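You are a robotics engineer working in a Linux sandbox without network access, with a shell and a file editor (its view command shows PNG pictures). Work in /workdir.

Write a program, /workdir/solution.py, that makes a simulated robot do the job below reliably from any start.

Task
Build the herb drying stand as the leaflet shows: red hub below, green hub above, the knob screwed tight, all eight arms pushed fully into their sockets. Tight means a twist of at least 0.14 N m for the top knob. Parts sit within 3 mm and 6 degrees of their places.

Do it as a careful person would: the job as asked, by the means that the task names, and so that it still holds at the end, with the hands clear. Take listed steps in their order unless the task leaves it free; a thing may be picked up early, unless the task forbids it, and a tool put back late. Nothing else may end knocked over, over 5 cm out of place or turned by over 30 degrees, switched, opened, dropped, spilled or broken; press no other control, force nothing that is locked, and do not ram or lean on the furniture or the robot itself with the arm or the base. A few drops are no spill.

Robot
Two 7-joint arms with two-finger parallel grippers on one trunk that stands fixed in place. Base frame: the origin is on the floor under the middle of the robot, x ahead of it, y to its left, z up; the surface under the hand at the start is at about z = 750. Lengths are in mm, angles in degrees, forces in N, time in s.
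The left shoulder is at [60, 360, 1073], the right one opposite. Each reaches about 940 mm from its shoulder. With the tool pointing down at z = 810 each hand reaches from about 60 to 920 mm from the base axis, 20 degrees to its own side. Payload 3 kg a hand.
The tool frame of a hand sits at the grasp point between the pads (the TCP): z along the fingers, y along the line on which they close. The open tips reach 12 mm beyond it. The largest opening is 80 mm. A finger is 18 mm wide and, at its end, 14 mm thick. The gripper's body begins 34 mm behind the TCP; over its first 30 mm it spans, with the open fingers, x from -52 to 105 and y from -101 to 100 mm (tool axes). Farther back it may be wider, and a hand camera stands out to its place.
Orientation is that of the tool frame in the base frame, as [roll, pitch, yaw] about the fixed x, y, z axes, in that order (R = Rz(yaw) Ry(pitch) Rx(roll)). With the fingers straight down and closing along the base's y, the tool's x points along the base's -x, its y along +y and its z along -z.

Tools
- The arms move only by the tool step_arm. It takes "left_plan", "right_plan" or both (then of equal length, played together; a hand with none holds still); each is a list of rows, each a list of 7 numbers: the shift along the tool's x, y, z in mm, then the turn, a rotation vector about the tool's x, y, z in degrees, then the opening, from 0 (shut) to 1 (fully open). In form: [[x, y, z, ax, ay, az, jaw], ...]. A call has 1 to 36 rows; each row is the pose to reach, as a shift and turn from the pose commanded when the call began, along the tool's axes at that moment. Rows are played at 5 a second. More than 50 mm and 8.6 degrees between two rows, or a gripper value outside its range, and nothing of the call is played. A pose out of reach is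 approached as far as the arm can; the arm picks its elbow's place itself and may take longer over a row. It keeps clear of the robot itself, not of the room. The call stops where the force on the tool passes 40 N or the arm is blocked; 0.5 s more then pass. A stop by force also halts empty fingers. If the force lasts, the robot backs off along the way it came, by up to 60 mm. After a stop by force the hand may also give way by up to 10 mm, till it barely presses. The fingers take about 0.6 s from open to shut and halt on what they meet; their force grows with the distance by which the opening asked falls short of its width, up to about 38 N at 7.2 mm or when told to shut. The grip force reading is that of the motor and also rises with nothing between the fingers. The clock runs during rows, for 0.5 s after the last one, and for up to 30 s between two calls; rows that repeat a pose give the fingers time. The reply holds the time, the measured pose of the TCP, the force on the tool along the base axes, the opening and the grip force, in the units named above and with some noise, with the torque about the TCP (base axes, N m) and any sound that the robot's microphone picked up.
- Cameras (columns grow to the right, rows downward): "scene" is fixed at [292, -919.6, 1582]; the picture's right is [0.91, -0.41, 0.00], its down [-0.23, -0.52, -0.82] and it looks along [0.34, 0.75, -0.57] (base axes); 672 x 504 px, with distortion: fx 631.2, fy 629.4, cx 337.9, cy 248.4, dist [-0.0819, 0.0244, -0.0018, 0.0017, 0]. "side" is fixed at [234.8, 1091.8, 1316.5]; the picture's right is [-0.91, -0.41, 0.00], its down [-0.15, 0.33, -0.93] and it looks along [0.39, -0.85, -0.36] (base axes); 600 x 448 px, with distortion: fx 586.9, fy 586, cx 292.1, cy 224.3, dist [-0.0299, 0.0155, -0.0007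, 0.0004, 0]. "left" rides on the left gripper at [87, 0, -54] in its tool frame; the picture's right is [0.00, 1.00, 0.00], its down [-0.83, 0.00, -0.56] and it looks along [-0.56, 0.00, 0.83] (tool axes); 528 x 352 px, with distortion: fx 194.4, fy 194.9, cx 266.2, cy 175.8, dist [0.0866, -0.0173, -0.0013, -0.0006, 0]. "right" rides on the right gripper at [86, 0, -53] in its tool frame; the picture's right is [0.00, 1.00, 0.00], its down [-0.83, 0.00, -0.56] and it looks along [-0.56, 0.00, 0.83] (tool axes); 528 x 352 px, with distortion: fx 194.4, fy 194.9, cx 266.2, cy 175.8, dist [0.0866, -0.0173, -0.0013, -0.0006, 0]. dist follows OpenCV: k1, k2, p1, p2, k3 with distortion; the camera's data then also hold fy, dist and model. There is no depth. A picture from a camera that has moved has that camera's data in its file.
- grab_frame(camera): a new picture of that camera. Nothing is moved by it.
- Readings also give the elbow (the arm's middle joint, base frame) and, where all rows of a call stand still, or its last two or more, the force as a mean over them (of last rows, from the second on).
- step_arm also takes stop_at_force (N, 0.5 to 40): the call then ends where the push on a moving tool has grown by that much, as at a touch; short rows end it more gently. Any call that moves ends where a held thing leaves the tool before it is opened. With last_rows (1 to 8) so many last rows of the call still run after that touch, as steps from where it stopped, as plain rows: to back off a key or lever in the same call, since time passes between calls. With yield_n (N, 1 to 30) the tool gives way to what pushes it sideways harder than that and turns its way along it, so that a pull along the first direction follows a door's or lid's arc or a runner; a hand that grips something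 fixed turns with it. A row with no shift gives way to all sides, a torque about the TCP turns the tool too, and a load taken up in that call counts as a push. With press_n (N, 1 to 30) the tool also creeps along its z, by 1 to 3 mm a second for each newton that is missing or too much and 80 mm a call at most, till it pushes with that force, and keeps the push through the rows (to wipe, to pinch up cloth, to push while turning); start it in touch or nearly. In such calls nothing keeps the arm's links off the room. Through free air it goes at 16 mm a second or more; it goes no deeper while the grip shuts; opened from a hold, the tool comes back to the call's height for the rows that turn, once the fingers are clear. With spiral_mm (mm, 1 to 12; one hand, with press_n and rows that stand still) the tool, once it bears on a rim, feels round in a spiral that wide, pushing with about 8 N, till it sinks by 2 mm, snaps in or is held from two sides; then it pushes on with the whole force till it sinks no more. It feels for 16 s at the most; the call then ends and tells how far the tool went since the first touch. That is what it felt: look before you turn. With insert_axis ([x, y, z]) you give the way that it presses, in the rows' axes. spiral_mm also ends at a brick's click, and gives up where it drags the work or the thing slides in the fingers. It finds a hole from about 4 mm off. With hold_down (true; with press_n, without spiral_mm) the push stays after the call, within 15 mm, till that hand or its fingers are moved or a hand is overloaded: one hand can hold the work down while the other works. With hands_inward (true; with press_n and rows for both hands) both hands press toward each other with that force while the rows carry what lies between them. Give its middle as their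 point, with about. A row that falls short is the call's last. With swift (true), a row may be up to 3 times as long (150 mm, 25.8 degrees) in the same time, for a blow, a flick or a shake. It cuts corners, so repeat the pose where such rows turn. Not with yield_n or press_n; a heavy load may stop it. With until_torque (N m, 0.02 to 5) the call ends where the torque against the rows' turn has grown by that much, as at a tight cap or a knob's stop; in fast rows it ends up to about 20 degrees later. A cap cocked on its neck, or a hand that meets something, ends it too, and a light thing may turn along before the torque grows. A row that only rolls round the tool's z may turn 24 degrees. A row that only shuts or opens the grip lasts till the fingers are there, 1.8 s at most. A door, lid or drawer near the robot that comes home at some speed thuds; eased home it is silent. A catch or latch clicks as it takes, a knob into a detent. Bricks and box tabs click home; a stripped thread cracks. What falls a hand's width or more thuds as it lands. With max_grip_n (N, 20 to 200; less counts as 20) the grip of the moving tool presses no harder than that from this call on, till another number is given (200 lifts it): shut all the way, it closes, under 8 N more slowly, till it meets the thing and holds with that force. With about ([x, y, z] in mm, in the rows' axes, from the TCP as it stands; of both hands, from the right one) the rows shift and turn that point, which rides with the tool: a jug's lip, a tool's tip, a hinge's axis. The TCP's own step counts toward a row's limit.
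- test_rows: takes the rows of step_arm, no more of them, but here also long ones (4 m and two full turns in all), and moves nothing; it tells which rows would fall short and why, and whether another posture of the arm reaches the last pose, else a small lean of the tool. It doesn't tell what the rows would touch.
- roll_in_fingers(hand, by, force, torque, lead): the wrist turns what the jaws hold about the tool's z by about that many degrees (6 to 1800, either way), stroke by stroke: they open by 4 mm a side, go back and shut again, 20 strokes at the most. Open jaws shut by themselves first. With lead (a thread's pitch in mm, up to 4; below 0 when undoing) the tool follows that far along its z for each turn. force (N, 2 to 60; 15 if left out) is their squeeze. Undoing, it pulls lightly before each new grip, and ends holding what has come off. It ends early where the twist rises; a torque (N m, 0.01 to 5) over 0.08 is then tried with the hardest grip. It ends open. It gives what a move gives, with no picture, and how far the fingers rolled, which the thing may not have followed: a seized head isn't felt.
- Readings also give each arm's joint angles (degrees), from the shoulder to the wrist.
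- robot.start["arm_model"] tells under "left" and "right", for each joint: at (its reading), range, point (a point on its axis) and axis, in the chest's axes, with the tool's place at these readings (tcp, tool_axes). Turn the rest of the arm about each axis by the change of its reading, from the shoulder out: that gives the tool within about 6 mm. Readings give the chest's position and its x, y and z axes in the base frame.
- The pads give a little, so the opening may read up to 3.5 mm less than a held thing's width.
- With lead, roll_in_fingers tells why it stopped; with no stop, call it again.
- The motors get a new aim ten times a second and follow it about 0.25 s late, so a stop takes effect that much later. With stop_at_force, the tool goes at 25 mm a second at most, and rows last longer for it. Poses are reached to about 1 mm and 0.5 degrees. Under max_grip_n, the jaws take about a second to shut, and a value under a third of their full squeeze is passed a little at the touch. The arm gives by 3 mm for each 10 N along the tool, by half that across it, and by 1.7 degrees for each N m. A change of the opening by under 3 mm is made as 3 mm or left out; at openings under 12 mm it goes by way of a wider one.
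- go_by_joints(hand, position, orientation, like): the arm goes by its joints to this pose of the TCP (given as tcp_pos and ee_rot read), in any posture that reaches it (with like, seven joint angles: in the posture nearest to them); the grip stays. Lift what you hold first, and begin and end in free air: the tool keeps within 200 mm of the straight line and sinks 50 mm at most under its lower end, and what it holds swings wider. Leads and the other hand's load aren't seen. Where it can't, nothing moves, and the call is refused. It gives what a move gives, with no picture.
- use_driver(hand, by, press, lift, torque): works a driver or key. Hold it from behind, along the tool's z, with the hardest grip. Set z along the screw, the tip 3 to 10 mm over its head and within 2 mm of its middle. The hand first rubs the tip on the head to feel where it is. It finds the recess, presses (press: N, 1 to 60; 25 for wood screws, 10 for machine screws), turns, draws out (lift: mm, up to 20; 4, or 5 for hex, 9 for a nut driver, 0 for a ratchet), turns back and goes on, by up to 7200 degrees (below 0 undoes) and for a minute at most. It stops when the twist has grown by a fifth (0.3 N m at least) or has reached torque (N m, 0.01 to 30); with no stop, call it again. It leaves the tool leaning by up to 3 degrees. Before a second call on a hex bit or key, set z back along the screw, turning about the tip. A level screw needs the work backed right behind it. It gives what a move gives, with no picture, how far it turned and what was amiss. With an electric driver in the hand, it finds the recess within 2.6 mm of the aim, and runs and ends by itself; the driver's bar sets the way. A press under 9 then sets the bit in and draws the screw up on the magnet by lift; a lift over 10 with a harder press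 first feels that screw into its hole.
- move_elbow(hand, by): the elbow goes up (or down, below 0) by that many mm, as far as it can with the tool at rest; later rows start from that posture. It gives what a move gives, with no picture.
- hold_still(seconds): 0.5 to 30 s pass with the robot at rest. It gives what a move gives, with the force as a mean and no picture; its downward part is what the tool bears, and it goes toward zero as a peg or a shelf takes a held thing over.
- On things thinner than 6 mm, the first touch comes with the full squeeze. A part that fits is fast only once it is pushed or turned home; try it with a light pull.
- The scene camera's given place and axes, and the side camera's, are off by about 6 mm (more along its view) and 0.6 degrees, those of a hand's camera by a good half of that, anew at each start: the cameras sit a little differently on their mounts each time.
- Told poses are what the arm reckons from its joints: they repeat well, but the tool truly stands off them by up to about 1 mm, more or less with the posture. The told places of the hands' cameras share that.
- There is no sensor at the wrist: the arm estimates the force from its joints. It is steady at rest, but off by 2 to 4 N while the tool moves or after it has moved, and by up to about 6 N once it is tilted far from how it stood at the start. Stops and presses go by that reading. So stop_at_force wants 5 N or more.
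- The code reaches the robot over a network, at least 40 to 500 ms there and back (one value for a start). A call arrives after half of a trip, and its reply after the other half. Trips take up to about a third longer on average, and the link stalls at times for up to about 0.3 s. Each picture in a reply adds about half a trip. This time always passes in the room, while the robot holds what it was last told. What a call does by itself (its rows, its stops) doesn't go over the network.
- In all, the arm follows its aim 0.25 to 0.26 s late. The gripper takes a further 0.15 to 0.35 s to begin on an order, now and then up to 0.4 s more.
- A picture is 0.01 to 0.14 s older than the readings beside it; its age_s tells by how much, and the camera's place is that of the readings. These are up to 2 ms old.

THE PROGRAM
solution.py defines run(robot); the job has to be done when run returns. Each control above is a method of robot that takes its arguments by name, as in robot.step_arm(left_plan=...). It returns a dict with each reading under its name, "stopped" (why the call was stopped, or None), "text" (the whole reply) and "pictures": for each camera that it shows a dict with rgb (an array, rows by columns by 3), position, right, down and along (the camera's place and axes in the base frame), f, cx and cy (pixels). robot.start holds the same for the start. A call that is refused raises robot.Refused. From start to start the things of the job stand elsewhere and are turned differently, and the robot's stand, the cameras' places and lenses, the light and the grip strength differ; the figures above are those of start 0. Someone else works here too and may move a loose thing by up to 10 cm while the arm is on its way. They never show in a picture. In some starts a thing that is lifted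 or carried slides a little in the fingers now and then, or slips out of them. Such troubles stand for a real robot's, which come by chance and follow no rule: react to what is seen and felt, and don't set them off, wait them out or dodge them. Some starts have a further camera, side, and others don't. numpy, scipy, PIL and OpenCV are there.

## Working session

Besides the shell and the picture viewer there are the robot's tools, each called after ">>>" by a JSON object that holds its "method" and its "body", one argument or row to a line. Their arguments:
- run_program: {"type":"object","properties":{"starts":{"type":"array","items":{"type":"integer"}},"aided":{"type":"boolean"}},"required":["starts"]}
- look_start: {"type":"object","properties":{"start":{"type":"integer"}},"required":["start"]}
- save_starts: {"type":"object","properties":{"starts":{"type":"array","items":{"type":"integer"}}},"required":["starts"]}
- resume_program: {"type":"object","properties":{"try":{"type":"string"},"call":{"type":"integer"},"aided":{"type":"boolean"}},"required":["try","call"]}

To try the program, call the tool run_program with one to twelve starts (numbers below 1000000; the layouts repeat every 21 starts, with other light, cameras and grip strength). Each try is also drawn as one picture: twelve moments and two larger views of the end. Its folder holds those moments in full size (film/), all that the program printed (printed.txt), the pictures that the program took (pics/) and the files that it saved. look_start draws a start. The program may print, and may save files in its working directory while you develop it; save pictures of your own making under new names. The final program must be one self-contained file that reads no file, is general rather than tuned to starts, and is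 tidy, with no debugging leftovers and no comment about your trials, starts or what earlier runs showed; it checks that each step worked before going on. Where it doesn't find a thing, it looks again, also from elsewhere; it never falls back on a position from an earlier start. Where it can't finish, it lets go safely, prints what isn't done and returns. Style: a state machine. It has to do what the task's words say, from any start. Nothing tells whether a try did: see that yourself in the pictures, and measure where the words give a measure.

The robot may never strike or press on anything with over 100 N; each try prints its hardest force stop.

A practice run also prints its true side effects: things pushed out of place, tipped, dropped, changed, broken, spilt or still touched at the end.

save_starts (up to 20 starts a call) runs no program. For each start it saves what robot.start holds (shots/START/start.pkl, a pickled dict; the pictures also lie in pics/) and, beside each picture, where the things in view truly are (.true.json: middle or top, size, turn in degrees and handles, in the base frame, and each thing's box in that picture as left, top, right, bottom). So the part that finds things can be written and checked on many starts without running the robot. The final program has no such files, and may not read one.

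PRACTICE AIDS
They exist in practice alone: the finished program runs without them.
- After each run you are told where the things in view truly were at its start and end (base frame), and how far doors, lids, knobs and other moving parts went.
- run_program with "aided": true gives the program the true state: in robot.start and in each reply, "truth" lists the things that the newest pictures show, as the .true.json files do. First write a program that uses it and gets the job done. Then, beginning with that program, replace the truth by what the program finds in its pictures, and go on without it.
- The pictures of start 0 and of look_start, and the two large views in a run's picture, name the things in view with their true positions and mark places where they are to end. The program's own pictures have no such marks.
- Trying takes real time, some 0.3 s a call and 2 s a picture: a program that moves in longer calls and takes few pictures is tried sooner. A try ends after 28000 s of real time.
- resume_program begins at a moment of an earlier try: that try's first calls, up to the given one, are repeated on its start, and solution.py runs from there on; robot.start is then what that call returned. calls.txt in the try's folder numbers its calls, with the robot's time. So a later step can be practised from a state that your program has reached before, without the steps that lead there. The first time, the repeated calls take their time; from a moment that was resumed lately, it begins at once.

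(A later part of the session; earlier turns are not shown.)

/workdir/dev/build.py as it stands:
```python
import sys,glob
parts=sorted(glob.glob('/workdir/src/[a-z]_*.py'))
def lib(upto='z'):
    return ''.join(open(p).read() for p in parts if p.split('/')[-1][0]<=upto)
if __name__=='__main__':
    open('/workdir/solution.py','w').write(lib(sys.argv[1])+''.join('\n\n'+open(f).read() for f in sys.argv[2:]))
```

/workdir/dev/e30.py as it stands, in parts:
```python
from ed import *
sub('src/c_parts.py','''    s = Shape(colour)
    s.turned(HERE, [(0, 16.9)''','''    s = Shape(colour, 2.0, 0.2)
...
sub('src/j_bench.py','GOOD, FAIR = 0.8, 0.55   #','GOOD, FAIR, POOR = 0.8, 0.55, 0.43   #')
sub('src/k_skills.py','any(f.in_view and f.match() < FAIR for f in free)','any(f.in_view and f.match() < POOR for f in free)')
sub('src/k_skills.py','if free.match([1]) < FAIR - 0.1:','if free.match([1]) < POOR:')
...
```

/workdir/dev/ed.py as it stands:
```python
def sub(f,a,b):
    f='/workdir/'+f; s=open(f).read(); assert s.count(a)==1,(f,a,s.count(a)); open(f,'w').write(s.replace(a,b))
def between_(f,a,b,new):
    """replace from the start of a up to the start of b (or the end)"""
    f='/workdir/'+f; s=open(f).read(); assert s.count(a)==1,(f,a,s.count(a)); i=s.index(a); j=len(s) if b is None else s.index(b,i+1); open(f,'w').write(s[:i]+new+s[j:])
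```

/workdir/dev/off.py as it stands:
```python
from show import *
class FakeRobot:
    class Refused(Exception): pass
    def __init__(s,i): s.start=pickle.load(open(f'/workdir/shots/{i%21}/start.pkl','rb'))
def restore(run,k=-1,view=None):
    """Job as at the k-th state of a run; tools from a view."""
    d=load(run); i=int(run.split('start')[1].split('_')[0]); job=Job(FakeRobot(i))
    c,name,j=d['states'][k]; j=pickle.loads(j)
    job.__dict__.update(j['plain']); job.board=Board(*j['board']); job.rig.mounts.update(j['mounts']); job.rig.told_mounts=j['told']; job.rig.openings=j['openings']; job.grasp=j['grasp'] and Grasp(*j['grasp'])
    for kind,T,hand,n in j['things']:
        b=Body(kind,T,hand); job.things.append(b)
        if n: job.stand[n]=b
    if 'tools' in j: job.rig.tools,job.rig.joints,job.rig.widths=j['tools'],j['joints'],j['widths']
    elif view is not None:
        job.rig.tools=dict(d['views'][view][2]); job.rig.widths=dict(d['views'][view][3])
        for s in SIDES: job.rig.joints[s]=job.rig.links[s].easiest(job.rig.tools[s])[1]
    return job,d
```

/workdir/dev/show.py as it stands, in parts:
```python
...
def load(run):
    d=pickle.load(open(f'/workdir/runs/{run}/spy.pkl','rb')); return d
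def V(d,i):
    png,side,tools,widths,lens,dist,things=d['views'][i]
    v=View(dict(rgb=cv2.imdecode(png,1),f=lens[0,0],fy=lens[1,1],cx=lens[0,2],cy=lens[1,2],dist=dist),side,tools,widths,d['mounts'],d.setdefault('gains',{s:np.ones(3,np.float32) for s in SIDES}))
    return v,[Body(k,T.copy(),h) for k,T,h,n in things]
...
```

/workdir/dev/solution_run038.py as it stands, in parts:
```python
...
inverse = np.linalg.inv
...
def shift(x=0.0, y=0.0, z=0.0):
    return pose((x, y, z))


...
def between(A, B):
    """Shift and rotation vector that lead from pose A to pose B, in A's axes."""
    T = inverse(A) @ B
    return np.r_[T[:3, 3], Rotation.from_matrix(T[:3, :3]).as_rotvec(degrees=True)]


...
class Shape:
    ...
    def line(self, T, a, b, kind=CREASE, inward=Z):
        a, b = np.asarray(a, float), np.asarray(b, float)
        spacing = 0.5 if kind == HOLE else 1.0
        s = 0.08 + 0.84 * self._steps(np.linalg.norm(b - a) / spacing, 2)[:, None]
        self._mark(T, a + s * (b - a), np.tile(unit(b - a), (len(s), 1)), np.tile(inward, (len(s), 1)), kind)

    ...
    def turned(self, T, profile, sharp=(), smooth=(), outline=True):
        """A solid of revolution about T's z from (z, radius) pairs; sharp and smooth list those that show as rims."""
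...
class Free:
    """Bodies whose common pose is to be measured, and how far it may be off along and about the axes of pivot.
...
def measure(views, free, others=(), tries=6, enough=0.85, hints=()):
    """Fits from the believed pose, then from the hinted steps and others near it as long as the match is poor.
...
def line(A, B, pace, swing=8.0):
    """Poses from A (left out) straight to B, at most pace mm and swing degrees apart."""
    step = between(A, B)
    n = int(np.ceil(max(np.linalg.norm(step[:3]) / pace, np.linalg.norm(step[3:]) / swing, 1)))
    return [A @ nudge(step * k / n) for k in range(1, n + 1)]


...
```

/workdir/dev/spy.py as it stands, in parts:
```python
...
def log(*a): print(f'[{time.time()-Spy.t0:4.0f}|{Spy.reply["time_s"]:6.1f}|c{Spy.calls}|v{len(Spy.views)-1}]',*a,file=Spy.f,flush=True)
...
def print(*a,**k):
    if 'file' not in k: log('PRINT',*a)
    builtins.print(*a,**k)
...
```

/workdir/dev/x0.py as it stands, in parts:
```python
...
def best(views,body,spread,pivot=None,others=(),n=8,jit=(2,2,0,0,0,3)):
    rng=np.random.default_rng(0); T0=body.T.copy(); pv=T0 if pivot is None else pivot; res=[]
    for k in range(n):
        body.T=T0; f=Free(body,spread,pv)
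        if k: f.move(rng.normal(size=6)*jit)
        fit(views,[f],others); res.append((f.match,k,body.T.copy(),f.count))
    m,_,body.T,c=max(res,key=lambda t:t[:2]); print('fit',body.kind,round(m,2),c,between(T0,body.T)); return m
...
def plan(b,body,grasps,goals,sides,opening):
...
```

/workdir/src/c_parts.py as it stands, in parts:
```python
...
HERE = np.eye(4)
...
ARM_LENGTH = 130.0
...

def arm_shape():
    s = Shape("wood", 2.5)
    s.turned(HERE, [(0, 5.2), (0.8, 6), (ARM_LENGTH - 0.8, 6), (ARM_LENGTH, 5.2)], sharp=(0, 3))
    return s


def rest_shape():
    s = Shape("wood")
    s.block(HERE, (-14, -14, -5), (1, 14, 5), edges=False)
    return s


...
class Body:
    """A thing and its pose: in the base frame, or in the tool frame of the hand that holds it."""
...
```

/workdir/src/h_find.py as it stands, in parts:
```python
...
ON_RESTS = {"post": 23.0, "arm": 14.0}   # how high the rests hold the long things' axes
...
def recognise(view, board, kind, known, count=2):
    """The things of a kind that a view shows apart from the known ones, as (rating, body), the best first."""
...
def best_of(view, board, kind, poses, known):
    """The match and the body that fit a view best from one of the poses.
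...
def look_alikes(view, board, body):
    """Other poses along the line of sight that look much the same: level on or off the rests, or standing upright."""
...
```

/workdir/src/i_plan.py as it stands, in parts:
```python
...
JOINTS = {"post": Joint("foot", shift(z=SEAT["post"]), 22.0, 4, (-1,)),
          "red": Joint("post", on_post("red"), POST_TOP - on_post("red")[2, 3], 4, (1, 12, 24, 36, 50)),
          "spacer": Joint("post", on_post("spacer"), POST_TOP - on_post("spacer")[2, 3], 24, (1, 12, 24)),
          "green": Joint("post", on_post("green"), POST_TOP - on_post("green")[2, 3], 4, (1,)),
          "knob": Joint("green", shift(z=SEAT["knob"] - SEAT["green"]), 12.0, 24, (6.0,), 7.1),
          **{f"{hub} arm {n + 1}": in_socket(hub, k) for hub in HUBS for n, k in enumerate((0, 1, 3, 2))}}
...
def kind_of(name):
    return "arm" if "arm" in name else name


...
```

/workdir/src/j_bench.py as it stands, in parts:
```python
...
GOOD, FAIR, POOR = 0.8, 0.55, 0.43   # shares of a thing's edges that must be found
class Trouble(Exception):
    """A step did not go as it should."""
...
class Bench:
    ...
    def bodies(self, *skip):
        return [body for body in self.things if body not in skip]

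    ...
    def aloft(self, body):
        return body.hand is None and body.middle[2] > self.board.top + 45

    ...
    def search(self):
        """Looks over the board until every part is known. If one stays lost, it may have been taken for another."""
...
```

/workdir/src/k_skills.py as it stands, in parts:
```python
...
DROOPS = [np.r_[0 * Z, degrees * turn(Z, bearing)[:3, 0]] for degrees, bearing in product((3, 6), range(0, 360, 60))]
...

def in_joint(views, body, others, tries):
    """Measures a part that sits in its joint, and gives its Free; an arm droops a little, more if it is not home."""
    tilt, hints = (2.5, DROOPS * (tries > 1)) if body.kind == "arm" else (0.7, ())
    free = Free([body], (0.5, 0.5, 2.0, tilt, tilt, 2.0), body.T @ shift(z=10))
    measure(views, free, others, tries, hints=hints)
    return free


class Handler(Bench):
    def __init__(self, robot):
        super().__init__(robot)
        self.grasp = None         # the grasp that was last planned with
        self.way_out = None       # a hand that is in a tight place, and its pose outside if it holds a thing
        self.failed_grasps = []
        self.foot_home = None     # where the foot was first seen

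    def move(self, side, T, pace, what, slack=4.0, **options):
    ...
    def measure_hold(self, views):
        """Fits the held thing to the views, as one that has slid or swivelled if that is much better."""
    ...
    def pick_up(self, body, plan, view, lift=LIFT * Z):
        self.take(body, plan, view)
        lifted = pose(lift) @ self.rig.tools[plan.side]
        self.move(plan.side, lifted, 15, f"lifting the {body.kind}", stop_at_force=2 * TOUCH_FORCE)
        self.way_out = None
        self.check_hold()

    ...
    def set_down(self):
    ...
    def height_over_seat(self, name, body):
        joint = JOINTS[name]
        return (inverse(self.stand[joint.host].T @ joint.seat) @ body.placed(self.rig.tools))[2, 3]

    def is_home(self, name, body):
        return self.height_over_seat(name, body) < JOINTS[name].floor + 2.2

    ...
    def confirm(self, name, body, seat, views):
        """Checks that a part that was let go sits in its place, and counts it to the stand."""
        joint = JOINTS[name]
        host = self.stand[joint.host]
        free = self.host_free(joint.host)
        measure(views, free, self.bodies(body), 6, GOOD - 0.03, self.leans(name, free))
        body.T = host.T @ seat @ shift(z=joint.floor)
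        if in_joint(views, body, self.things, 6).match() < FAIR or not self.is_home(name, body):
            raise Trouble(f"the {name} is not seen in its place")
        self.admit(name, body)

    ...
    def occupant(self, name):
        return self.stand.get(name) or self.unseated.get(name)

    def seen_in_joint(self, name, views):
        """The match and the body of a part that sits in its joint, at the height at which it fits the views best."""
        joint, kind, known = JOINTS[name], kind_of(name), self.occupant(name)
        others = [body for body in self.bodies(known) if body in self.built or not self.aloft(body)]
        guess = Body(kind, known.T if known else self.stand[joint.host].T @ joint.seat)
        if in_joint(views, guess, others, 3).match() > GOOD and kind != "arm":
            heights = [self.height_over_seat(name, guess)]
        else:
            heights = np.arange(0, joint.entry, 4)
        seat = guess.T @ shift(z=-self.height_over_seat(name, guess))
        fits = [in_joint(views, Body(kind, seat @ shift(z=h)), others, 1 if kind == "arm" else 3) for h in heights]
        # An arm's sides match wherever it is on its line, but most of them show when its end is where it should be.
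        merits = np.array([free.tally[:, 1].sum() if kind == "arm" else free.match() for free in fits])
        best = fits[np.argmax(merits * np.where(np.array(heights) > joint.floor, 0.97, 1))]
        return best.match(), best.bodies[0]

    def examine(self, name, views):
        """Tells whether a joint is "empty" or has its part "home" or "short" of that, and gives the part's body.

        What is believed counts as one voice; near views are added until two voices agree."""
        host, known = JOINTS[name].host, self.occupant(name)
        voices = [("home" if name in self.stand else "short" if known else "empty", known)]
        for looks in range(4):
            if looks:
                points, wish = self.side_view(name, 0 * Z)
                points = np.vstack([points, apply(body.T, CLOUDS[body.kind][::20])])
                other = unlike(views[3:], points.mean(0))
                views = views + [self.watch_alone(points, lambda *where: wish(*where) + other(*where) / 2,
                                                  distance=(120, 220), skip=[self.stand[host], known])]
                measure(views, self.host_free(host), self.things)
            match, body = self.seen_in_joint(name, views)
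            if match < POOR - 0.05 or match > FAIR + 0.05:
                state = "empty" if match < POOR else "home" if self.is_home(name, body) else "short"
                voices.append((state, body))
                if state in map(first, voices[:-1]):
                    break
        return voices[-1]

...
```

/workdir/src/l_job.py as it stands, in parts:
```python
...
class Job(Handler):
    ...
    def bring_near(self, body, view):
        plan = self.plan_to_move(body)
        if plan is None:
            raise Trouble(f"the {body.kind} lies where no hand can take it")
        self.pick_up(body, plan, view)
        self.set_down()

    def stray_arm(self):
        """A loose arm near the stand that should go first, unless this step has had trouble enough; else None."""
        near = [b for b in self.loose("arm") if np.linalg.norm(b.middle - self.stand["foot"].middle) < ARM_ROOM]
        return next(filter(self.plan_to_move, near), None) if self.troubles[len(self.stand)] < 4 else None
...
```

```bash
cd /workdir && cat src/b_shape.py; sed -n 1,90p src/d_vision.py
```

```text
# ----------------------------------------------------------------------------
# Shapes: solids that hide things, and the edges that they show in a picture
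# ----------------------------------------------------------------------------

CREASE, HOLE, SMOOTH = 0, 1, 2   # a smooth edge shows only as part of the outline


class Shape:
    def __init__(self, colour, spacing=2.0, roughness=0.0):
        self.colour = colour
        self.spacing = spacing           # of the edge points
        self.roughness = roughness       # how far the real outline strays from this one
        self.marks = np.zeros((0, 10))   # point, tangent, way into the hole, kind
        self.rings = np.zeros((0, 8))    # centre, axis, radius, slope
        self.cones = np.zeros((0, 9))    # base, axis, length, radius, slope
        self.boxes = np.zeros((0, 15))   # centre, three axes, half sizes

    def _steps(self, length, least=1):
        n = max(least, int(round(length / self.spacing)))
        return (np.arange(n) + 0.5) / n

    def _mark(self, T, points, tangents, inward, kind):
        R = T[:3, :3].T
        rows = np.column_stack([apply(T, points), tangents @ R, inward @ R, np.full(len(points), kind)])
        self.marks = np.vstack([self.marks, rows])

    def line(self, T, a, b, kind=CREASE, inward=Z):
        a, b = np.asarray(a, float), np.asarray(b, float)
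        spacing = 0.5 if kind == HOLE else 1.0
        s = 0.08 + 0.84 * self._steps(np.linalg.norm(b - a) / spacing, 2)[:, None]
        self._mark(T, a + s * (b - a), np.tile(unit(b - a), (len(s), 1)), np.tile(inward, (len(s), 1)), kind)

    def circle(self, T, z, r, kind=CREASE):
        a = 2 * np.pi * self._steps(2 * np.pi * r, 12)
        out = np.column_stack([np.cos(a), np.sin(a), 0 * a])
        self._mark(T, r * out + z * Z, np.cross(Z, out), -out, kind)

    def square_hole(self, T, z, half):
        for k in range(4):
            self.line(T @ turn(Z, 90 * k), (half, -half, z), (half, half, z), HOLE, -X)

    def turned(self, T, profile, sharp=(), smooth=(), outline=True):
        """A solid of revolution about T's z from (z, radius) pairs; sharp and smooth list those that show as rims."""
        for (z0, r0), (z1, r1) in zip(profile, profile[1:]):
            if z1 - z0 < 1e-6:
                continue
            slope = (r1 - r0) / (z1 - z0)
            self.cones = np.vstack([self.cones, np.r_[apply(T, z0 * Z), T[:3, 2], z1 - z0, r0, slope]])
            for s in self._steps(z1 - z0) if outline else ():
                ring = np.r_[apply(T, (z0 + s * (z1 - z0)) * Z), T[:3, 2], r0 + s * (r1 - r0), slope]
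                self.rings = np.vstack([self.rings, ring])
        for k in sharp:
            self.circle(T, *profile[k])
        for k in smooth:
            self.circle(T, *profile[k], SMOOTH)

    def block(self, T, low, high, edges=True):
        low, high = np.asarray(low, float), np.asarray(high, float)
        self.boxes = np.vstack([self.boxes, np.r_[apply(T, (low + high) / 2), T[:3, :3].T.ravel(), (high - low) / 2]])
        for k in range(3) if edges else ():
            for u in (low, high):
                for v in (low, high):
                    a = low.copy()
                    a[(k + 1) % 3], a[(k + 2) % 3] = u[(k + 1) % 3], v[(k + 2) % 3]
                    b = a.copy()
                    b[k] = high[k]
                    self.line(T, a, b)

    def edges(self, eye):
        """Edge points as seen from eye (own frame): rows like marks, and which of them exist."""
        centre, axis, r, slope = self.rings[:, :3], self.rings[:, 3:6], self.rings[:, 6:7], self.rings[:, 7:]
        d = centre - eye
        along = np.sum(d * axis, 1, keepdims=True)
        across = d - along * axis
        cos = (slope * along - r) / np.maximum(np.linalg.norm(across, axis=1, keepdims=True), 1e-6)
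        real = np.abs(cos[:, 0]) < 0.98
        cos = np.clip(cos, -1, 1)
        rows = [self.marks]
        for sign in (1, -1):
            out = cos * unit(across) + sign * np.sqrt(1 - cos ** 2) * np.cross(axis, unit(across))
            rows.append(np.column_stack([centre + r * out, unit(axis + slope * out), -out, 0 * r]))
        return np.vstack(rows), np.r_[np.ones(len(self.marks), bool), real, real]

    def hit(self, eye, rays, reach, grow=0.0):
        """Which of the unit rays from eye meet the shape within reach, the shape grown by some mm."""
        found = np.zeros(len(rays), bool)
        reach = np.broadcast_to(reach, len(rays))[:, None]
        if len(self.cones):
            axis, length, radius, slope = self.cones[:, 3:6], *self.cones[:, 6:].T
            e = eye - self.cones[:, :3]
            z0 = np.sum(e * axis, 1)
            dz = rays @ axis.T
            dz = np.where(np.abs(dz) < 1e-9, 1e-9, dz)
            ta, tb = (-grow - z0) / dz, (length + grow - z0) / dz
            t0, t1 = np.maximum(np.minimum(ta, tb), 0), np.minimum(np.maximum(ta, tb), reach)
            r0 = radius + grow * np.hypot(1, slope) + slope * z0
            a = 1 - dz ** 2 * (1 + slope ** 2)
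            b = rays @ e.T - z0 * dz - r0 * slope * dz
            c = np.sum(e * e, 1) - z0 ** 2 - r0 ** 2
            mid = np.minimum(np.maximum(-b / np.where(np.abs(a) < 1e-9, 1e-9, a), t0), t1)
            inside = np.min([(a * t + 2 * b) * t + c for t in (t0, t1, mid)], axis=0) < 0
            found |= np.any(inside & (t0 < t1) & (length + 2 * grow > 0), 1)
        for box in self.boxes:
            axes, half = box[3:12].reshape(3, 3), box[12:] + grow
            e, d = axes @ (eye - box[:3]), rays @ axes.T
            d = np.where(np.abs(d) < 1e-9, 1e-9, d)
            ta, tb = (-half - e) / d, (half - e) / d
            found |= np.maximum(np.minimum(ta, tb).max(1), 0) < np.minimum(np.maximum(ta, tb).min(1), reach[:, 0])
        return found

    def cloud(self, spacing=6.0):
        """Points all over the surface."""
        def spread(low, high):
            return np.linspace(low, high, int(np.ceil((high - low) / spacing)) + 1)
        points = []
        for cone in self.cones:
            length, radius, slope = cone[6:]
            T = frame(cone[:3], cone[3:6], X + 0.37 * Y + 0.11 * Z)
            for z in spread(0, length * np.hypot(1, slope)) / np.hypot(1, slope):
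                r = radius + slope * z
                a = spread(0, 2 * np.pi * r)[1:] / r
                points.append(apply(T, np.column_stack([r * np.cos(a), r * np.sin(a), z + 0 * a])))
        for box in self.boxes:
            grid = np.stack(np.meshgrid(*[spread(-h, h) for h in box[12:]]), -1).reshape(-1, 3)
            skin = grid[np.any(np.abs(grid) > box[12:] - 1e-6, 1)]
            points.append(box[:3] + skin @ box[3:12].reshape(3, 3))
        return np.vstack(points)


# ----------------------------------------------------------------------------
# Vision: colours, and poses from edges
# ----------------------------------------------------------------------------

def ramp(value, none, full):
    return np.clip((value - none) / (full - none), 0, 1)


def likeness(rgb, colour):
    """How much each pixel looks like a material, from 0 to 1."""
    r, g, b = np.moveaxis(np.maximum(rgb, 0) + 6.0, -1, 0)
    warm, cool, top = np.log(r / g), np.log(b / g), np.maximum(np.maximum(r, g), b)
    if colour == "red":
        return ramp(warm, 0.42, 0.7) * ramp(warm + cool, -0.15, 0.15)
    if colour == "green":
        return ramp(warm, -0.1, -0.25) * ramp(cool, -0.12, -0.3)
    if colour == "wood":
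        return ramp(warm - cool, 0.15, 0.4) * ramp(warm, 0.0, 0.1) * ramp(warm, 0.8, 0.6) * ramp(top, 45, 80)
    if colour == "brass":
        return ramp(cool, -0.35, -0.7) * ramp(warm, -0.05, 0.08) * ramp(warm, 0.7, 0.5)
    if colour == "brown":
        matt = ramp(warm, 0.18, 0.35) * ramp(cool, -0.15, -0.35) * ramp(top, 190, 140)
        return np.maximum(matt, 0.4 * ramp(warm, -0.02, 0.1) * ramp(top, 240, 205)) * ramp(warm, 1.0, 0.8)
    if colour == "iron":
        grey = ramp(warm - cool, -0.12, 0.08) * ramp(warm - cool, 0.75, 0.5) * ramp(top, 210, 160)
        return np.maximum(grey, 0.6 * ramp(top, 70, 40))
    if colour == "dull":   # the mat under any colour cast
        return ramp(warm - cool, 0.4, 0.25) * ramp(cool, -0.28, -0.18) * ramp(top, 35, 60) * ramp(top, 245, 225)
    if colour == "rubber":
        return ramp(top, 140, 90)
    return ramp(warm - cool, 0.16, 0.02) * ramp(cool, -0.2, -0.1) * ramp(top, 35, 60)   # the blue mat


def camera_pose(picture):
    return frame(picture["position"], picture["along"], picture["right"])


def behind(eye, points, bodies, tools, grow):
    """Which points (base frame) one of the bodies, grown by some mm, hides from eye."""
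    rays, reach = unit(points - eye), np.linalg.norm(points - eye, axis=1)
    found = np.zeros(len(points), bool)
    for body in bodies:
        back = inverse(body.placed(tools))
        found |= body.shape.hit(apply(back, eye), rays @ back[:3, :3].T, reach - 2.5 * grow, grow)
    return found


def hand_bodies(widths, side):
    """Both hands as things that may block the view of one hand's camera."""
    return [Body("hand", HERE, s, gripper_shape(width, s != side)) for s, width in widths.items()]


class View:
    """One picture of a hand's camera, with where both hands stood. Mounts and colour gains may be amended later."""

    def __init__(self, picture, side, tools, widths, mounts, gains):
        self.side, self.tools, self.mounts, self.gains = side, tools, mounts, gains
        self.rgb = np.asarray(picture["rgb"], np.float32)
        self.lens = np.array([[picture["f"], 0, picture["cx"]],
                              [0, picture.get("fy", picture["f"]), picture["cy"]], [0, 0, 1.0]])
        self.dist = np.asarray(picture.get("dist", np.zeros(5)), float)
        self.hands = hand_bodies(widths, side)

    @property
    def eye(self):
        return self.tools[self.side] @ self.mounts[self.side]

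    def project(self, points):
        """Pixels of points that are given in the camera's frame."""
        x, y = np.clip(points[:, :2] / np.maximum(points[:, 2:], 1.0), -1.9, 1.9).T
        k1, k2, p1, p2, k3 = self.dist
        r2 = np.minimum(x * x + y * y, 3.6)
        gain = 1 + r2 * (k1 + r2 * (k2 + r2 * k3))
        bent = np.column_stack([x * gain + 2 * p1 * x * y + p2 * (r2 + 2 * x * x),
                                y * gain + 2 * p2 * x * y + p1 * (r2 + 2 * y * y)])
        return bent * np.diag(self.lens)[:2] + self.lens[:2, 2]

    def within(self, pixels, margin=5):
        return np.all((pixels > margin) & (pixels < np.array(self.rgb.shape[1::-1]) - 1 - margin), axis=-1)

    def sample(self, pixels):
        u, v = np.moveaxis(pixels.astype(np.float32), -1, 0)
        return cv2.remap(self.rgb, u, v, cv2.INTER_CUBIC, borderMode=cv2.BORDER_REPLICATE) * self.gains[self.side]

    def hidden(self, points, bodies):
        return behind(self.eye[:3, 3], points, bodies + self.hands, self.tools, 1.0)
```

```bash
cd /workdir && python3 - <<'E'
import sys; sys.path.insert(0,'dev')
from ed import *
between_('src/c_parts.py','def arm_shape','def rest_shape','''def arm_shape(whole=True):
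    """An arm with all its edges, or with the rim of its outer end alone."""
    s = Shape("wood", 2.5 if whole else 1.0)
    profile = [(0, 5.2), (0.8, 6), (ARM_LENGTH - 0.8, 6), (ARM_LENGTH, 5.2)]
    s.turned(HERE, profile, sharp=(0, 3) if whole else (3,), outline=whole)
    return s


''')
between_('src/k_skills.py','def in_joint','class Handler','''def measure_in_joint(views, body, others, tries):
    """Measures a part that sits in its joint; an arm droops a little, and more if it is not home."""
    tilt, hints = (2.5, DROOPS * (tries > 1)) if body.kind == "arm" else (0.7, ())
    free = Free([body], (0.5, 0.5, 2.0, tilt, tilt, 2.0), body.T @ shift(z=10))
    return measure(views, free, others, tries, hints=hints)


''')
sub('src/k_skills.py','in_joint(views, body, self.things, 6).match() < FAIR','measure_in_joint(views, body, self.things, 6) < FAIR')
between_('src/k_skills.py','    def seen_in_joint','    def examine','''    def seen_in_joint(self, name, views):
        """The match and the body of a part that sits in its joint, at the height at which it fits the views best.

        An arm's sides tell its line, and its outer end alone its place on that line."""
        joint, kind, known = JOINTS[name], kind_of(name), self.occupant(name)
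        others = [body for body in self.bodies(known) if body in self.built or not self.aloft(body)]
        body = Body(kind, known.T if known else self.stand[joint.host].T @ joint.seat)
        match = measure_in_joint(views, body, others, 3)
        if match > GOOD and kind != "arm":
            return match, body
        seat = body.T @ shift(z=-self.height_over_seat(name, body))
        shape, tries, odds = (arm_shape(False), 1, 0.15) if kind == "arm" else (None, 3, 0.04)
        options = [Body(kind, seat @ shift(z=height), shape=shape) for height in np.arange(0, joint.entry, 4)]
        body.T = max(options, key=lambda option: measure_in_joint(views, option, others, tries)
                     - odds * (not self.is_home(name, option))).T
        return measure_in_joint(views, body, others, 1), body

''')
E
(OMP_NUM_THREADS=1 python3 dev/t40.py 040_start405 > /tmp/o1 2>&1 &  OMP_NUM_THREADS=1 python3 dev/t40.py 040_start404 040_start403:690,609,174,227 > /tmp/o2 2>&1; wait); cat /tmp/o1 /tmp/o2
```

```text
040_start405 332 recover 9s turn 0 red1 0.83/-0.8 home | red2 0.10/0.0 empty
040_start405 384 recover 15s turn 1 red1 0.74/0.6 home | red2 0.88/0.5 0.93/7.7 0.93/8.3 short
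040_start405 433 recover 10s turn -0 red1 0.94/0.2 home | red2 0.79/4.5 0.87/8.5 short
040_start405 496 recover 37s turn 2 red1 0.85/-0.0 home | red2 0.94/10.5 0.97/9.1 short
      (no near view recorded)
040_start405 518 recover 15s turn -0 red1 0.85/-0.7 home | red2 0.84/9.2 0.85/9.4 short | red3 0.12/-0.4 empty
040_start405 768 inspect 40s turn -0 red1 0.79/1.1 home | red2 0.91/9.9 0.89/10.4 short | red3 0.95/-0.1 home | red4 0.96/0.1 home | green1 0.86/-0.4 home | green2 0.90/3.8 0.92/3.6 short | green3 0.78/0.2 home | green4 0.96/5.8 0.96/6.3 short
040_start405 787 recover 31s turn 1 red1 0.86/-1.2 home | red2 0.92/10.9 0.88/10.9 short | red3 0.83/-0.8 home | red4 0.86/-0.1 home | green1 0.87/-0.6 home | green2 0.87/3.9 0.88/4.4 short | green3 0.82/-0.1 home
      (no near view recorded)
040_start405 865 recover 45s turn 43 red1 0.85/0.2 home | red2 0.88/1.0 home | red3 0.77/1.3 home | red4 0.88/-1.2 home | green1 0.90/-0.1 home | green2 0.90/0.0 home | green3 0.88/-1.1 home | green4 0.88/0.6 0.85/-0.1 home
040_start405 878 inspect 41s turn -1 red1 0.87/2.0 home | red2 0.88/-0.6 home | red3 0.97/-0.7 home | red4 0.91/1.2 home | green1 0.87/-0.9 home | green2 0.96/-0.0 home | green3 0.92/0.9 home | green4 0.99/0.0 home
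040_start404 229 recover 6s turn -0 green 0.87/0.9 home | knob 0.15/6.6 empty
      (no near view recorded)
040_start404 375 recover 9s turn 0 red1 0.90/-0.2 home | red2 0.89/0.0 0.90/6.2 0.92/6.3 short
040_start404 664 inspect 25s turn -0 red1 0.96/-0.7 home | red2 0.97/-0.8 home | red3 0.93/-0.4 home | red4 0.96/-0.1 home | green1 0.89/-0.8 home | green2 0.96/3.5 0.97/3.7 short | green3 0.86/-1.3 home | green4 0.95/3.0 0.96/3.4 short
040_start403 174 recover 9s turn -0 red 0.93/-0.1 home | spacer 0.35/63.6 empty
040_start403 227 recover 10s turn 0 red 0.93/0.3 home | spacer 0.30/9.4 empty
040_start403 609 recover 14s turn 0 red1 0.81/-1.4 home | red2 0.83/-1.3 home | red3 0.94/-0.8 home | red4 0.93/-0.4 home | green1 0.18/0.0 empty
040_start403 690 recover 29s turn 1 red1 0.82/-1.3 home | red2 0.89/-1.9 home | red3 0.91/-0.1 home | red4 0.92/-0.8 home | green1 0.78/-2.9 home | green2 0.31/-0.1 empty
```

```bash
cd /workdir && (OMP_NUM_THREADS=1 nohup python3 dev/t40.py $(cd runs; ls -d 037_start* 040_start3* 040_start40[012] 032_start* | grep -v 040_start322) > /tmp/rev.txt 2>&1 &) ; cat > dev/t41.py <<'E'
"""hold checks offline"""
from off import *
import re,time
def case(run,ids,before):
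    d=load(run); job,_=restore(run,-1)
    views=[V(d,i)[0] for i in ids]; job.things=V(d,ids[0])[1]
    if not job.held: return None
    b=job.held; T=b.T if before is None else [x for x in V(d,before)[1] if x.hand][0].T; b.T=T
    t=time.time(); m=job.measure_hold(views); return b.kind,round(float(m),2),between(inverse(T),inverse(b.T)),round(time.time()-t)
if len(sys.argv)==1:
    for ids in ([51],[51,52],[53],[53,54],[58],[58,59],[65],[65,66]): print(ids,case('040_start403',ids,None),flush=True)
for run in sys.argv[1:]:
    d=load(run); job,_=restore(run,-1)
    for l in open(f'/workdir/runs/{run}/log.txt'):
        m=re.search(r'measure (\w+) \[(\d+)\] ([\d.]+)',l)
        if m and float(m.group(3))<0.8:
            i=int(m.group(2)); v,things=V(d,i); job.things=things
            b=job.held
            if b and b.kind==m.group(1) and b.hand==v.side:
                T=b.T; t=time.time(); r=job.measure_hold([v]); print(run,i,b.kind,m.group(3),f'{r:.2f}',between(inverse(T),inverse(b.T)),f'{time.time()-t:.0f}s',flush=True)
E
OMP_NUM_THREADS=1 python3 dev/t41.py; cat > dev/t42.py <<'E'
from off import *
run='040_start322'; d=load(run); job,_=restore(run,3)
for i in (0,1,2):
    v,_=V(d,i); print(i,[(round(s,2),b.middle,b.T[:3,2]) for s,b in recognise(v,job.board,'knob',[])])
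for i in (16,20,24):
    v,things=V(d,i); b=[x for x in things if x.kind=='knob'][0]; others=[x for x in things if x is not b]
    m,s=best_of(v,job.board,'knob',[b.T]+look_alikes(v,job.board,b),others); print(i,b.T[:3,2],m,s.middle,s.T[:3,2])
E
OMP_NUM_THREADS=1 python3 dev/t42.py
```

```text
[51] ('spacer', 0.98, array([ -6.86,  -0.31, -14.75,  -1.14,  -2.02,   0.64]), 4)
[51, 52] ('spacer', 0.97, array([ -6.99,  -0.27, -14.9 ,  -1.1 ,  -1.92,   0.62]), 8)
[53] ('spacer', 0.9, array([ -5.83,  -0.63, -16.58,  -1.38,  -5.56,   0.78]), 4)
[53, 54] ('spacer', 0.92, array([ -6.08,  -0.44, -16.54,  -1.18,  -5.63,   0.66]), 9)
[58] ('spacer', 0.85, array([ -5.29,  -0.91, -18.32,  -1.15, -10.59,   0.6 ]), 5)
[58, 59] ('spacer', 0.87, array([ -5.06,  -0.67, -18.8 ,  -0.75, -11.3 ,   0.4 ]), 9)
[65] ('spacer', 0.92, array([ -5.35,  -0.67, -20.25,  -0.95,  -9.78,   0.51]), 4)
[65, 66] ('spacer', 0.93, array([ -5.78,  -0.72, -20.14,  -1.11, -10.04,   0.58]), 9)
0 []
1 [(np.float64(1.58), array([909.26,  84.55, 767.  ]), array([ 0., -0.,  1.]))]
2 [(np.float64(1.35), array([903.32,  76.83, 764.05]), array([ 0.1 , -0.99,  0.  ]))]
16 [ 0.39 -0.01  0.92] 0.9496637368050831 [908.73  85.25 766.88] [ 0. -0.  1.]
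20 [0.4  0.15 0.9 ] 0.9008181928603004 [908.21  84.69 766.96] [0. 0. 1.]
24 [0.36 0.2  0.91] 0.9687692739799333 [907.87  84.65 766.91] [0. 0. 1.]
```

```bash
cd /workdir && python3 - <<'E'
import sys; sys.path.insert(0,'dev')
from ed import *
sub('src/l_job.py','''        self.pick_up(body, plan, view)
        return "put_in"
''','''        self.pick_up(body, plan, view)
        if kind not in ON_RESTS and np.linalg.norm(between(plan.grasp.T, inverse(body.T))[:3]) > 10:
            self.set_down()
            raise Trouble(f"the {kind} slid too far in the fingers to be carried")
        return "put_in"
''')
E
OMP_NUM_THREADS=1 timeout 560 python3 dev/t41.py 040_start330 040_start331 040_start332 040_start315 040_start317 040_start404 040_start402 037_start210 037_start211 037_start214 037_start215 2>&1 | tail -70; cat /tmp/rev.txt | cut -c1-260
```

```text
040_start330 70 green 0.59 0.61 [ 0.64 -0.21 -0.06  0.39 -0.16 -0.36] 7s
040_start331 18 post 0.78 0.83 [-0.61  0.01 -0.13 -0.34  0.91 -0.12] 0s
040_start331 80 knob 0.79 0.85 [ 0.3  -0.42 -0.01 -1.07  0.43  0.27] 0s
040_start332 187 arm 0.73 0.67 [ 1.68  0.32 -2.83  0.18 -5.97 -0.61] 5s
040_start332 189 arm 0.76 0.74 [ 0.65 -0.22 -2.92  0.01 -5.27  0.2 ] 5s
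040_start317 127 arm 0.76 0.81 [-0.25  0.04 -0.2  -0.01  2.92 -0.03] 0s
040_start317 200 arm 0.76 0.78 [-0.08 -0.01  0.12 -0.    0.62  0.01] 5s
040_start317 200 arm 0.68 0.78 [-0.08 -0.01  0.12 -0.    0.62  0.01] 5s
040_start317 201 arm 0.76 0.78 [-0.02 -0.09  0.27  0.01  0.74  0.05] 5s
037_start210 158 arm 0.15 0.23 [ 0.06 -0.23  0.22 -0.17 -0.49  0.81] 6s
037_start210 158 arm 0.21 0.23 [ 0.06 -0.23  0.22 -0.17 -0.49  0.81] 5s
037_start210 162 arm 0.26 0.29 [ 1.84  0.32  0.76  0.27 -1.27 -0.94] 6s
037_start210 162 arm 0.23 0.29 [ 1.84  0.32  0.76  0.27 -1.27 -0.94] 5s
037_start211 195 arm 0.79 0.76 [ 0.51  0.07 -1.54 -0.04 -2.04  0.12] 5s
037_start214 171 arm 0.77 0.78 [ 0.05 -0.04 -0.2   0.01 -0.17  0.02] 3s
032_start15 190 recover 10s turn 1 red 0.94/-0.6 home | spacer 0.28/27.5 empty
032_start15 512 recover 13s turn -0 red1 0.75/0.4 home | red2 0.97/0.1 home | red3 0.91/-0.0 home | red4 0.90/-0.6 home | green1 0.33/0.0 empty
032_start15 682 inspect 23s turn -0 red1 0.91/0.0 home | red2 0.81/-0.6 home | red3 0.90/1.3 home | red4 0.93/-0.6 home | green1 0.84/-0.6 home | green2 0.91/-0.4 home | green3 0.90/-1.2 home | green4 0.92/-1.3 home
032_start23 586 inspect 30s turn 1 red1 0.86/-0.6 home | red2 0.83/-0.6 home | red3 0.95/-0.2 home | red4 0.79/0.1 home | green1 0.84/-1.3 home | green2 0.92/-0.9 home | green3 0.94/-0.9 home | green4 0.95/-1.1 home
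032_start24 596 inspect 18s turn -1 red1 0.83/-0.2 home | red2 0.86/-0.7 home | red3 0.96/-1.2 home | red4 0.92/-1.1 home | green1 0.93/-1.0 home | green2 0.95/-0.5 home | green3 0.95/-1.0 home | green4 0.95/-1.4 home
032_start26 116 recover 4s turn -0 post 0.07/0.2 empty
032_start26 165 recover 4s turn 0 post 0.09/1.4 empty
032_start26 229 recover 4s turn -0 post 0.05/-0.1 empty
032_start26 287 recover 5s turn 0 post 0.08/-0.3 empty
032_start26 340 recover 4s turn -0 post 0.04/1.2 empty
032_start26 388 recover 4s turn 0 post 0.07/-0.2 empty
032_start26 437 recover 4s turn -0 post 0.09/-0.9 empty
032_start26 502 recover 4s turn 0 post 0.08/-0.3 empty
032_start28 491 recover 15s turn 1 red1 0.87/-1.0 home | red2 0.86/-1.1 home | red3 0.76/-0.9 home | red4 0.97/-0.7 home | green1 0.91/-0.3 home | green2 0.15/0.3 empty
```

```bash
cd /workdir && grep -n -E "\|v1(5[6-9]|6[0-3])\]" runs/037_start210/log.txt | grep -v "measure foot\|measure post" | cut -c1-200 | head -24; OMP_NUM_THREADS=1 python3 dev/show.py 037_start210 157 158 162 163
```

```text
325:[2120|1076.8|c433|v156]   measure arm [155, 156] 0.99 [105 115] [-0.05  0.18  0.12 -0.09 -0.12 -0.  ]
326:[2123|1081.8|c436|v156]   took 11.1 22.8
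327:[2126|1084.5|c438|v157]   measure arm [157] 0.89 [51] [ 0.42  0.28 -0.67 -0.17  1.17  0.56]
328:[2126|1084.5|c438|v157] == put_in green arm 1
329:[2138|1091.2|c442|v158]   measure arm [158] 0.15 [52] [ 0.06  0.14 -0.59 -0.03  0.53  0.02]
330:[2145|1091.2|c442|v158]   measure arm [158] 0.21 [57] [ 1.45 -1.61 -6.52 -0.04  2.74  1.49]
331:[2145|1091.2|c442|v158] PRINT put_in: the arm is not clearly seen in the fingers
332:[2145|1091.2|c442|v158] == recover green arm 1
333:[2167|1098.0|c444|v158]   vantage left n6 far194 rise65 head121 lean31 18.1s
337:[2194|1104.4|c447|v159]   vantage left n6 far215 rise40 head-137 lean48 16.1s
341:[2227|1113.1|c450|v160]   vantage left n6 far222 rise30 head90 lean34 15.8s
345:[2258|1123.6|c453|v161]   in joint red arm 4 0.91 -0.4
346:[2264|1123.6|c453|v161]   in joint red arm 3 0.93 -0.0
347:[2272|1123.6|c453|v161]   in joint red arm 2 0.93 -1.2
348:[2281|1123.6|c453|v161]   in joint red arm 1 0.94 -0.1
349:[2292|1123.6|c453|v161]   in joint green arm 1 0.23 0.1
350:[2292|1123.6|c453|v161] == put_in green arm 1
351:[2307|1145.7|c458|v162]   measure arm [162] 0.26 [55] [-0.26  0.1  -0.39  0.02  0.85  0.18]
352:[2315|1145.7|c458|v162]   measure arm [162] 0.23 [65] [-0.68 -0.17 -1.57 -0.05  0.31 -0.16]
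353:[2315|1145.7|c458|v162] PRINT put_in: the arm is not clearly seen in the fingers
354:[2315|1145.7|c458|v162] == recover green arm 1
355:[2339|1153.3|c460|v162]   vantage left n6 far207 rise54 head133 lean28 20.2s
359:[2365|1160.7|c463|v163]   vantage left n6 far215 rise54 head-88 lean42 15.1s
```

View /tmp/a.png

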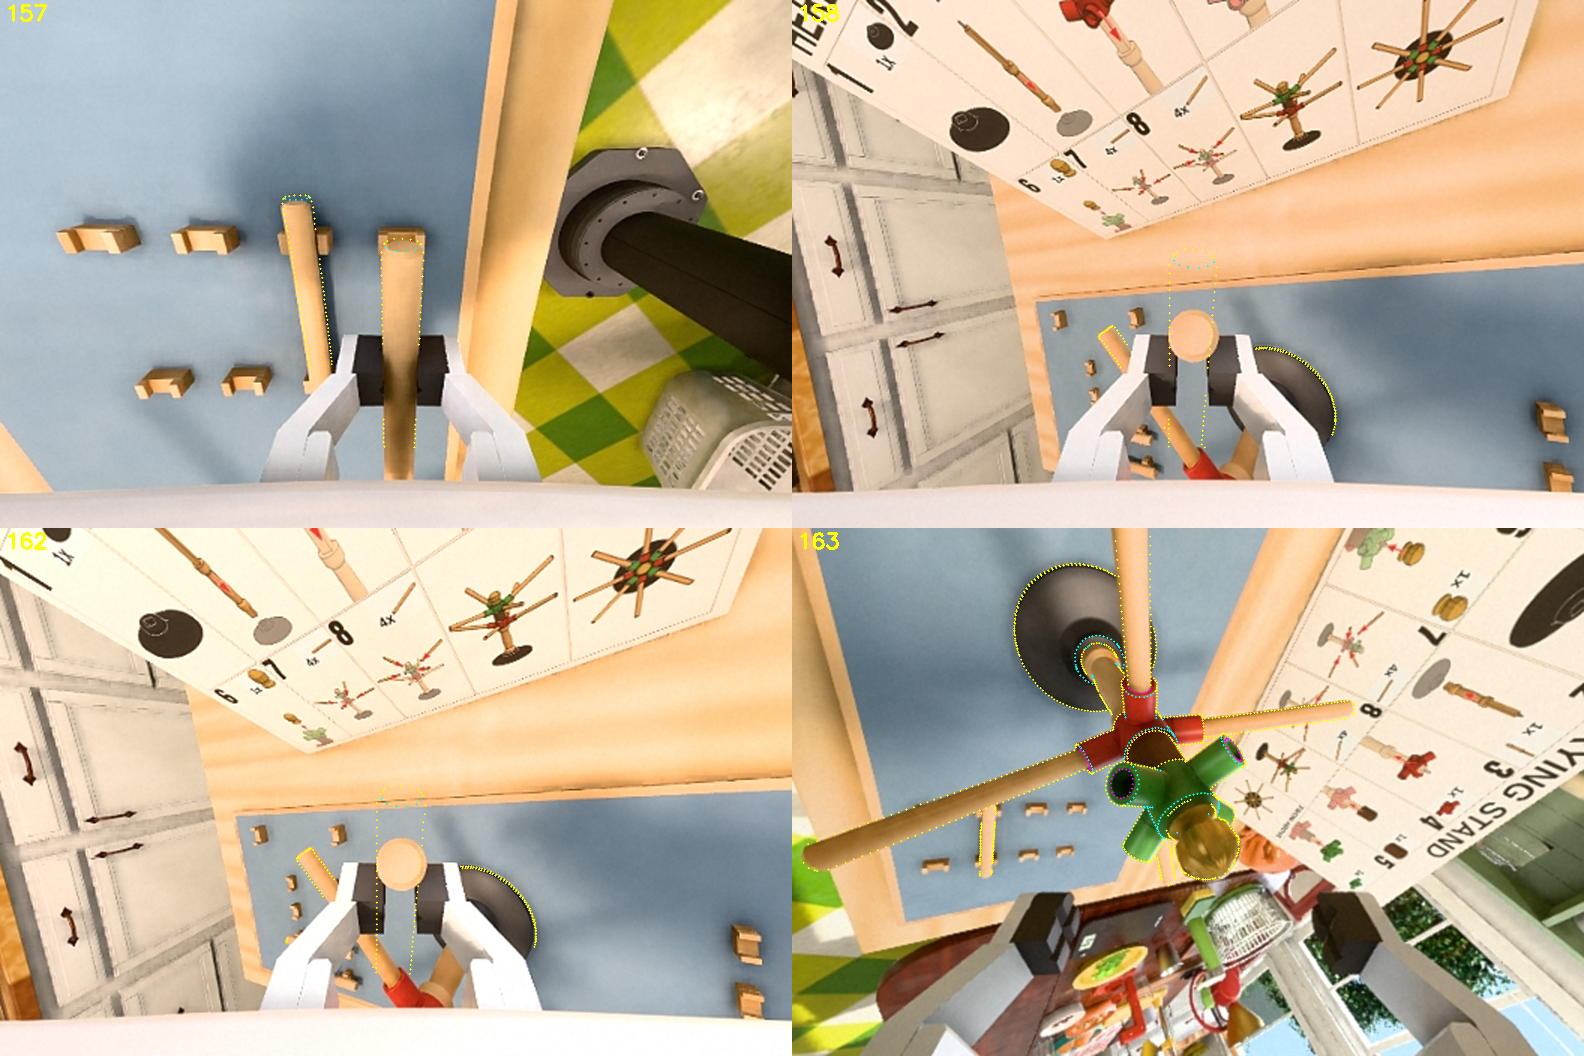

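```bash
cd /workdir && sleep 500; wc -l /tmp/rev.txt; grep -E "short|TROUBLE|Error|no near" /tmp/rev.txt | cut -c1-300; pgrep -f t40.py; tail -1 /tmp/rev.txt | cut -c1-100
```

```text
53 /tmp/rev.txt
      (no near view recorded)
032_start28 626 inspect 28s turn 0 red1 0.93/-1.4 home | red2 0.88/-0.4 home | red3 0.69/-0.7 home | red4 0.93/-0.5 home | green1 0.80/16.3 0.84/16.2 short | green2 0.93/-1.0 home | green3 0.87/-1.0 home | green4 0.93/-1.0 home
      (no near view recorded)
      (no near view recorded)
032_start35 692 inspect 23s turn -0 red1 0.76/14.1 0.80/14.2 short | red2 0.96/-0.9 home | red3 0.90/0.3 home | red4 0.93/-0.4 home | green1 0.81/0.0 home | green2 0.94/-0.6 home | green3 0.97/-0.8 home | green4 0.97/0.3 home
      (no near view recorded)
      (no near view recorded)
032_start38 591 inspect 30s turn -0 red1 0.70/-0.5 home | red2 0.93/5.6 0.95/5.6 short | red3 0.81/-0.0 home | red4 0.95/0.1 home | green1 0.66/-0.4 home | green2 0.92/-0.3 home | green3 0.86/0.0 home | green4 0.90/-0.5 home
      (no near view recorded)
037_start210 442 recover 11s turn -1 red1 0.93/-0.0 home | red2 0.94/-1.6 home | red3 0.88/14.3 0.79/14.8 short | red4 0.93/-1.5 home | green1 0.29/-0.1 empty
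      (no near view recorded)
037_start215 664 inspect 21s turn 0 red1 0.94/0.7 home | red2 0.96/-0.3 home | red3 0.95/-0.5 home | red4 0.96/-1.4 home | green1 0.89/-1.1 home | green2 0.94/-1.0 home | green3 0.86/-1.6 home | green4 0.90/16.6 0.89/16.7 short
      (no near view recorded)
037_start216 595 inspect 27s turn -1 red1 0.78/13.8 0.82/13.4 short | red2 0.92/-0.9 home | red3 0.98/-0.9 home | red4 0.96/0.3 home | green1 0.87/0.5 home | green2 0.92/-0.1 home | green3 0.79/-1.3 home | green4 0.98/0.0 home
11093
037_start220 584 inspect 13s turn 0 red1 0.76/-1.5 home | red2 0.97/-0.9 home | red3 0.99/-0.6 home 
```

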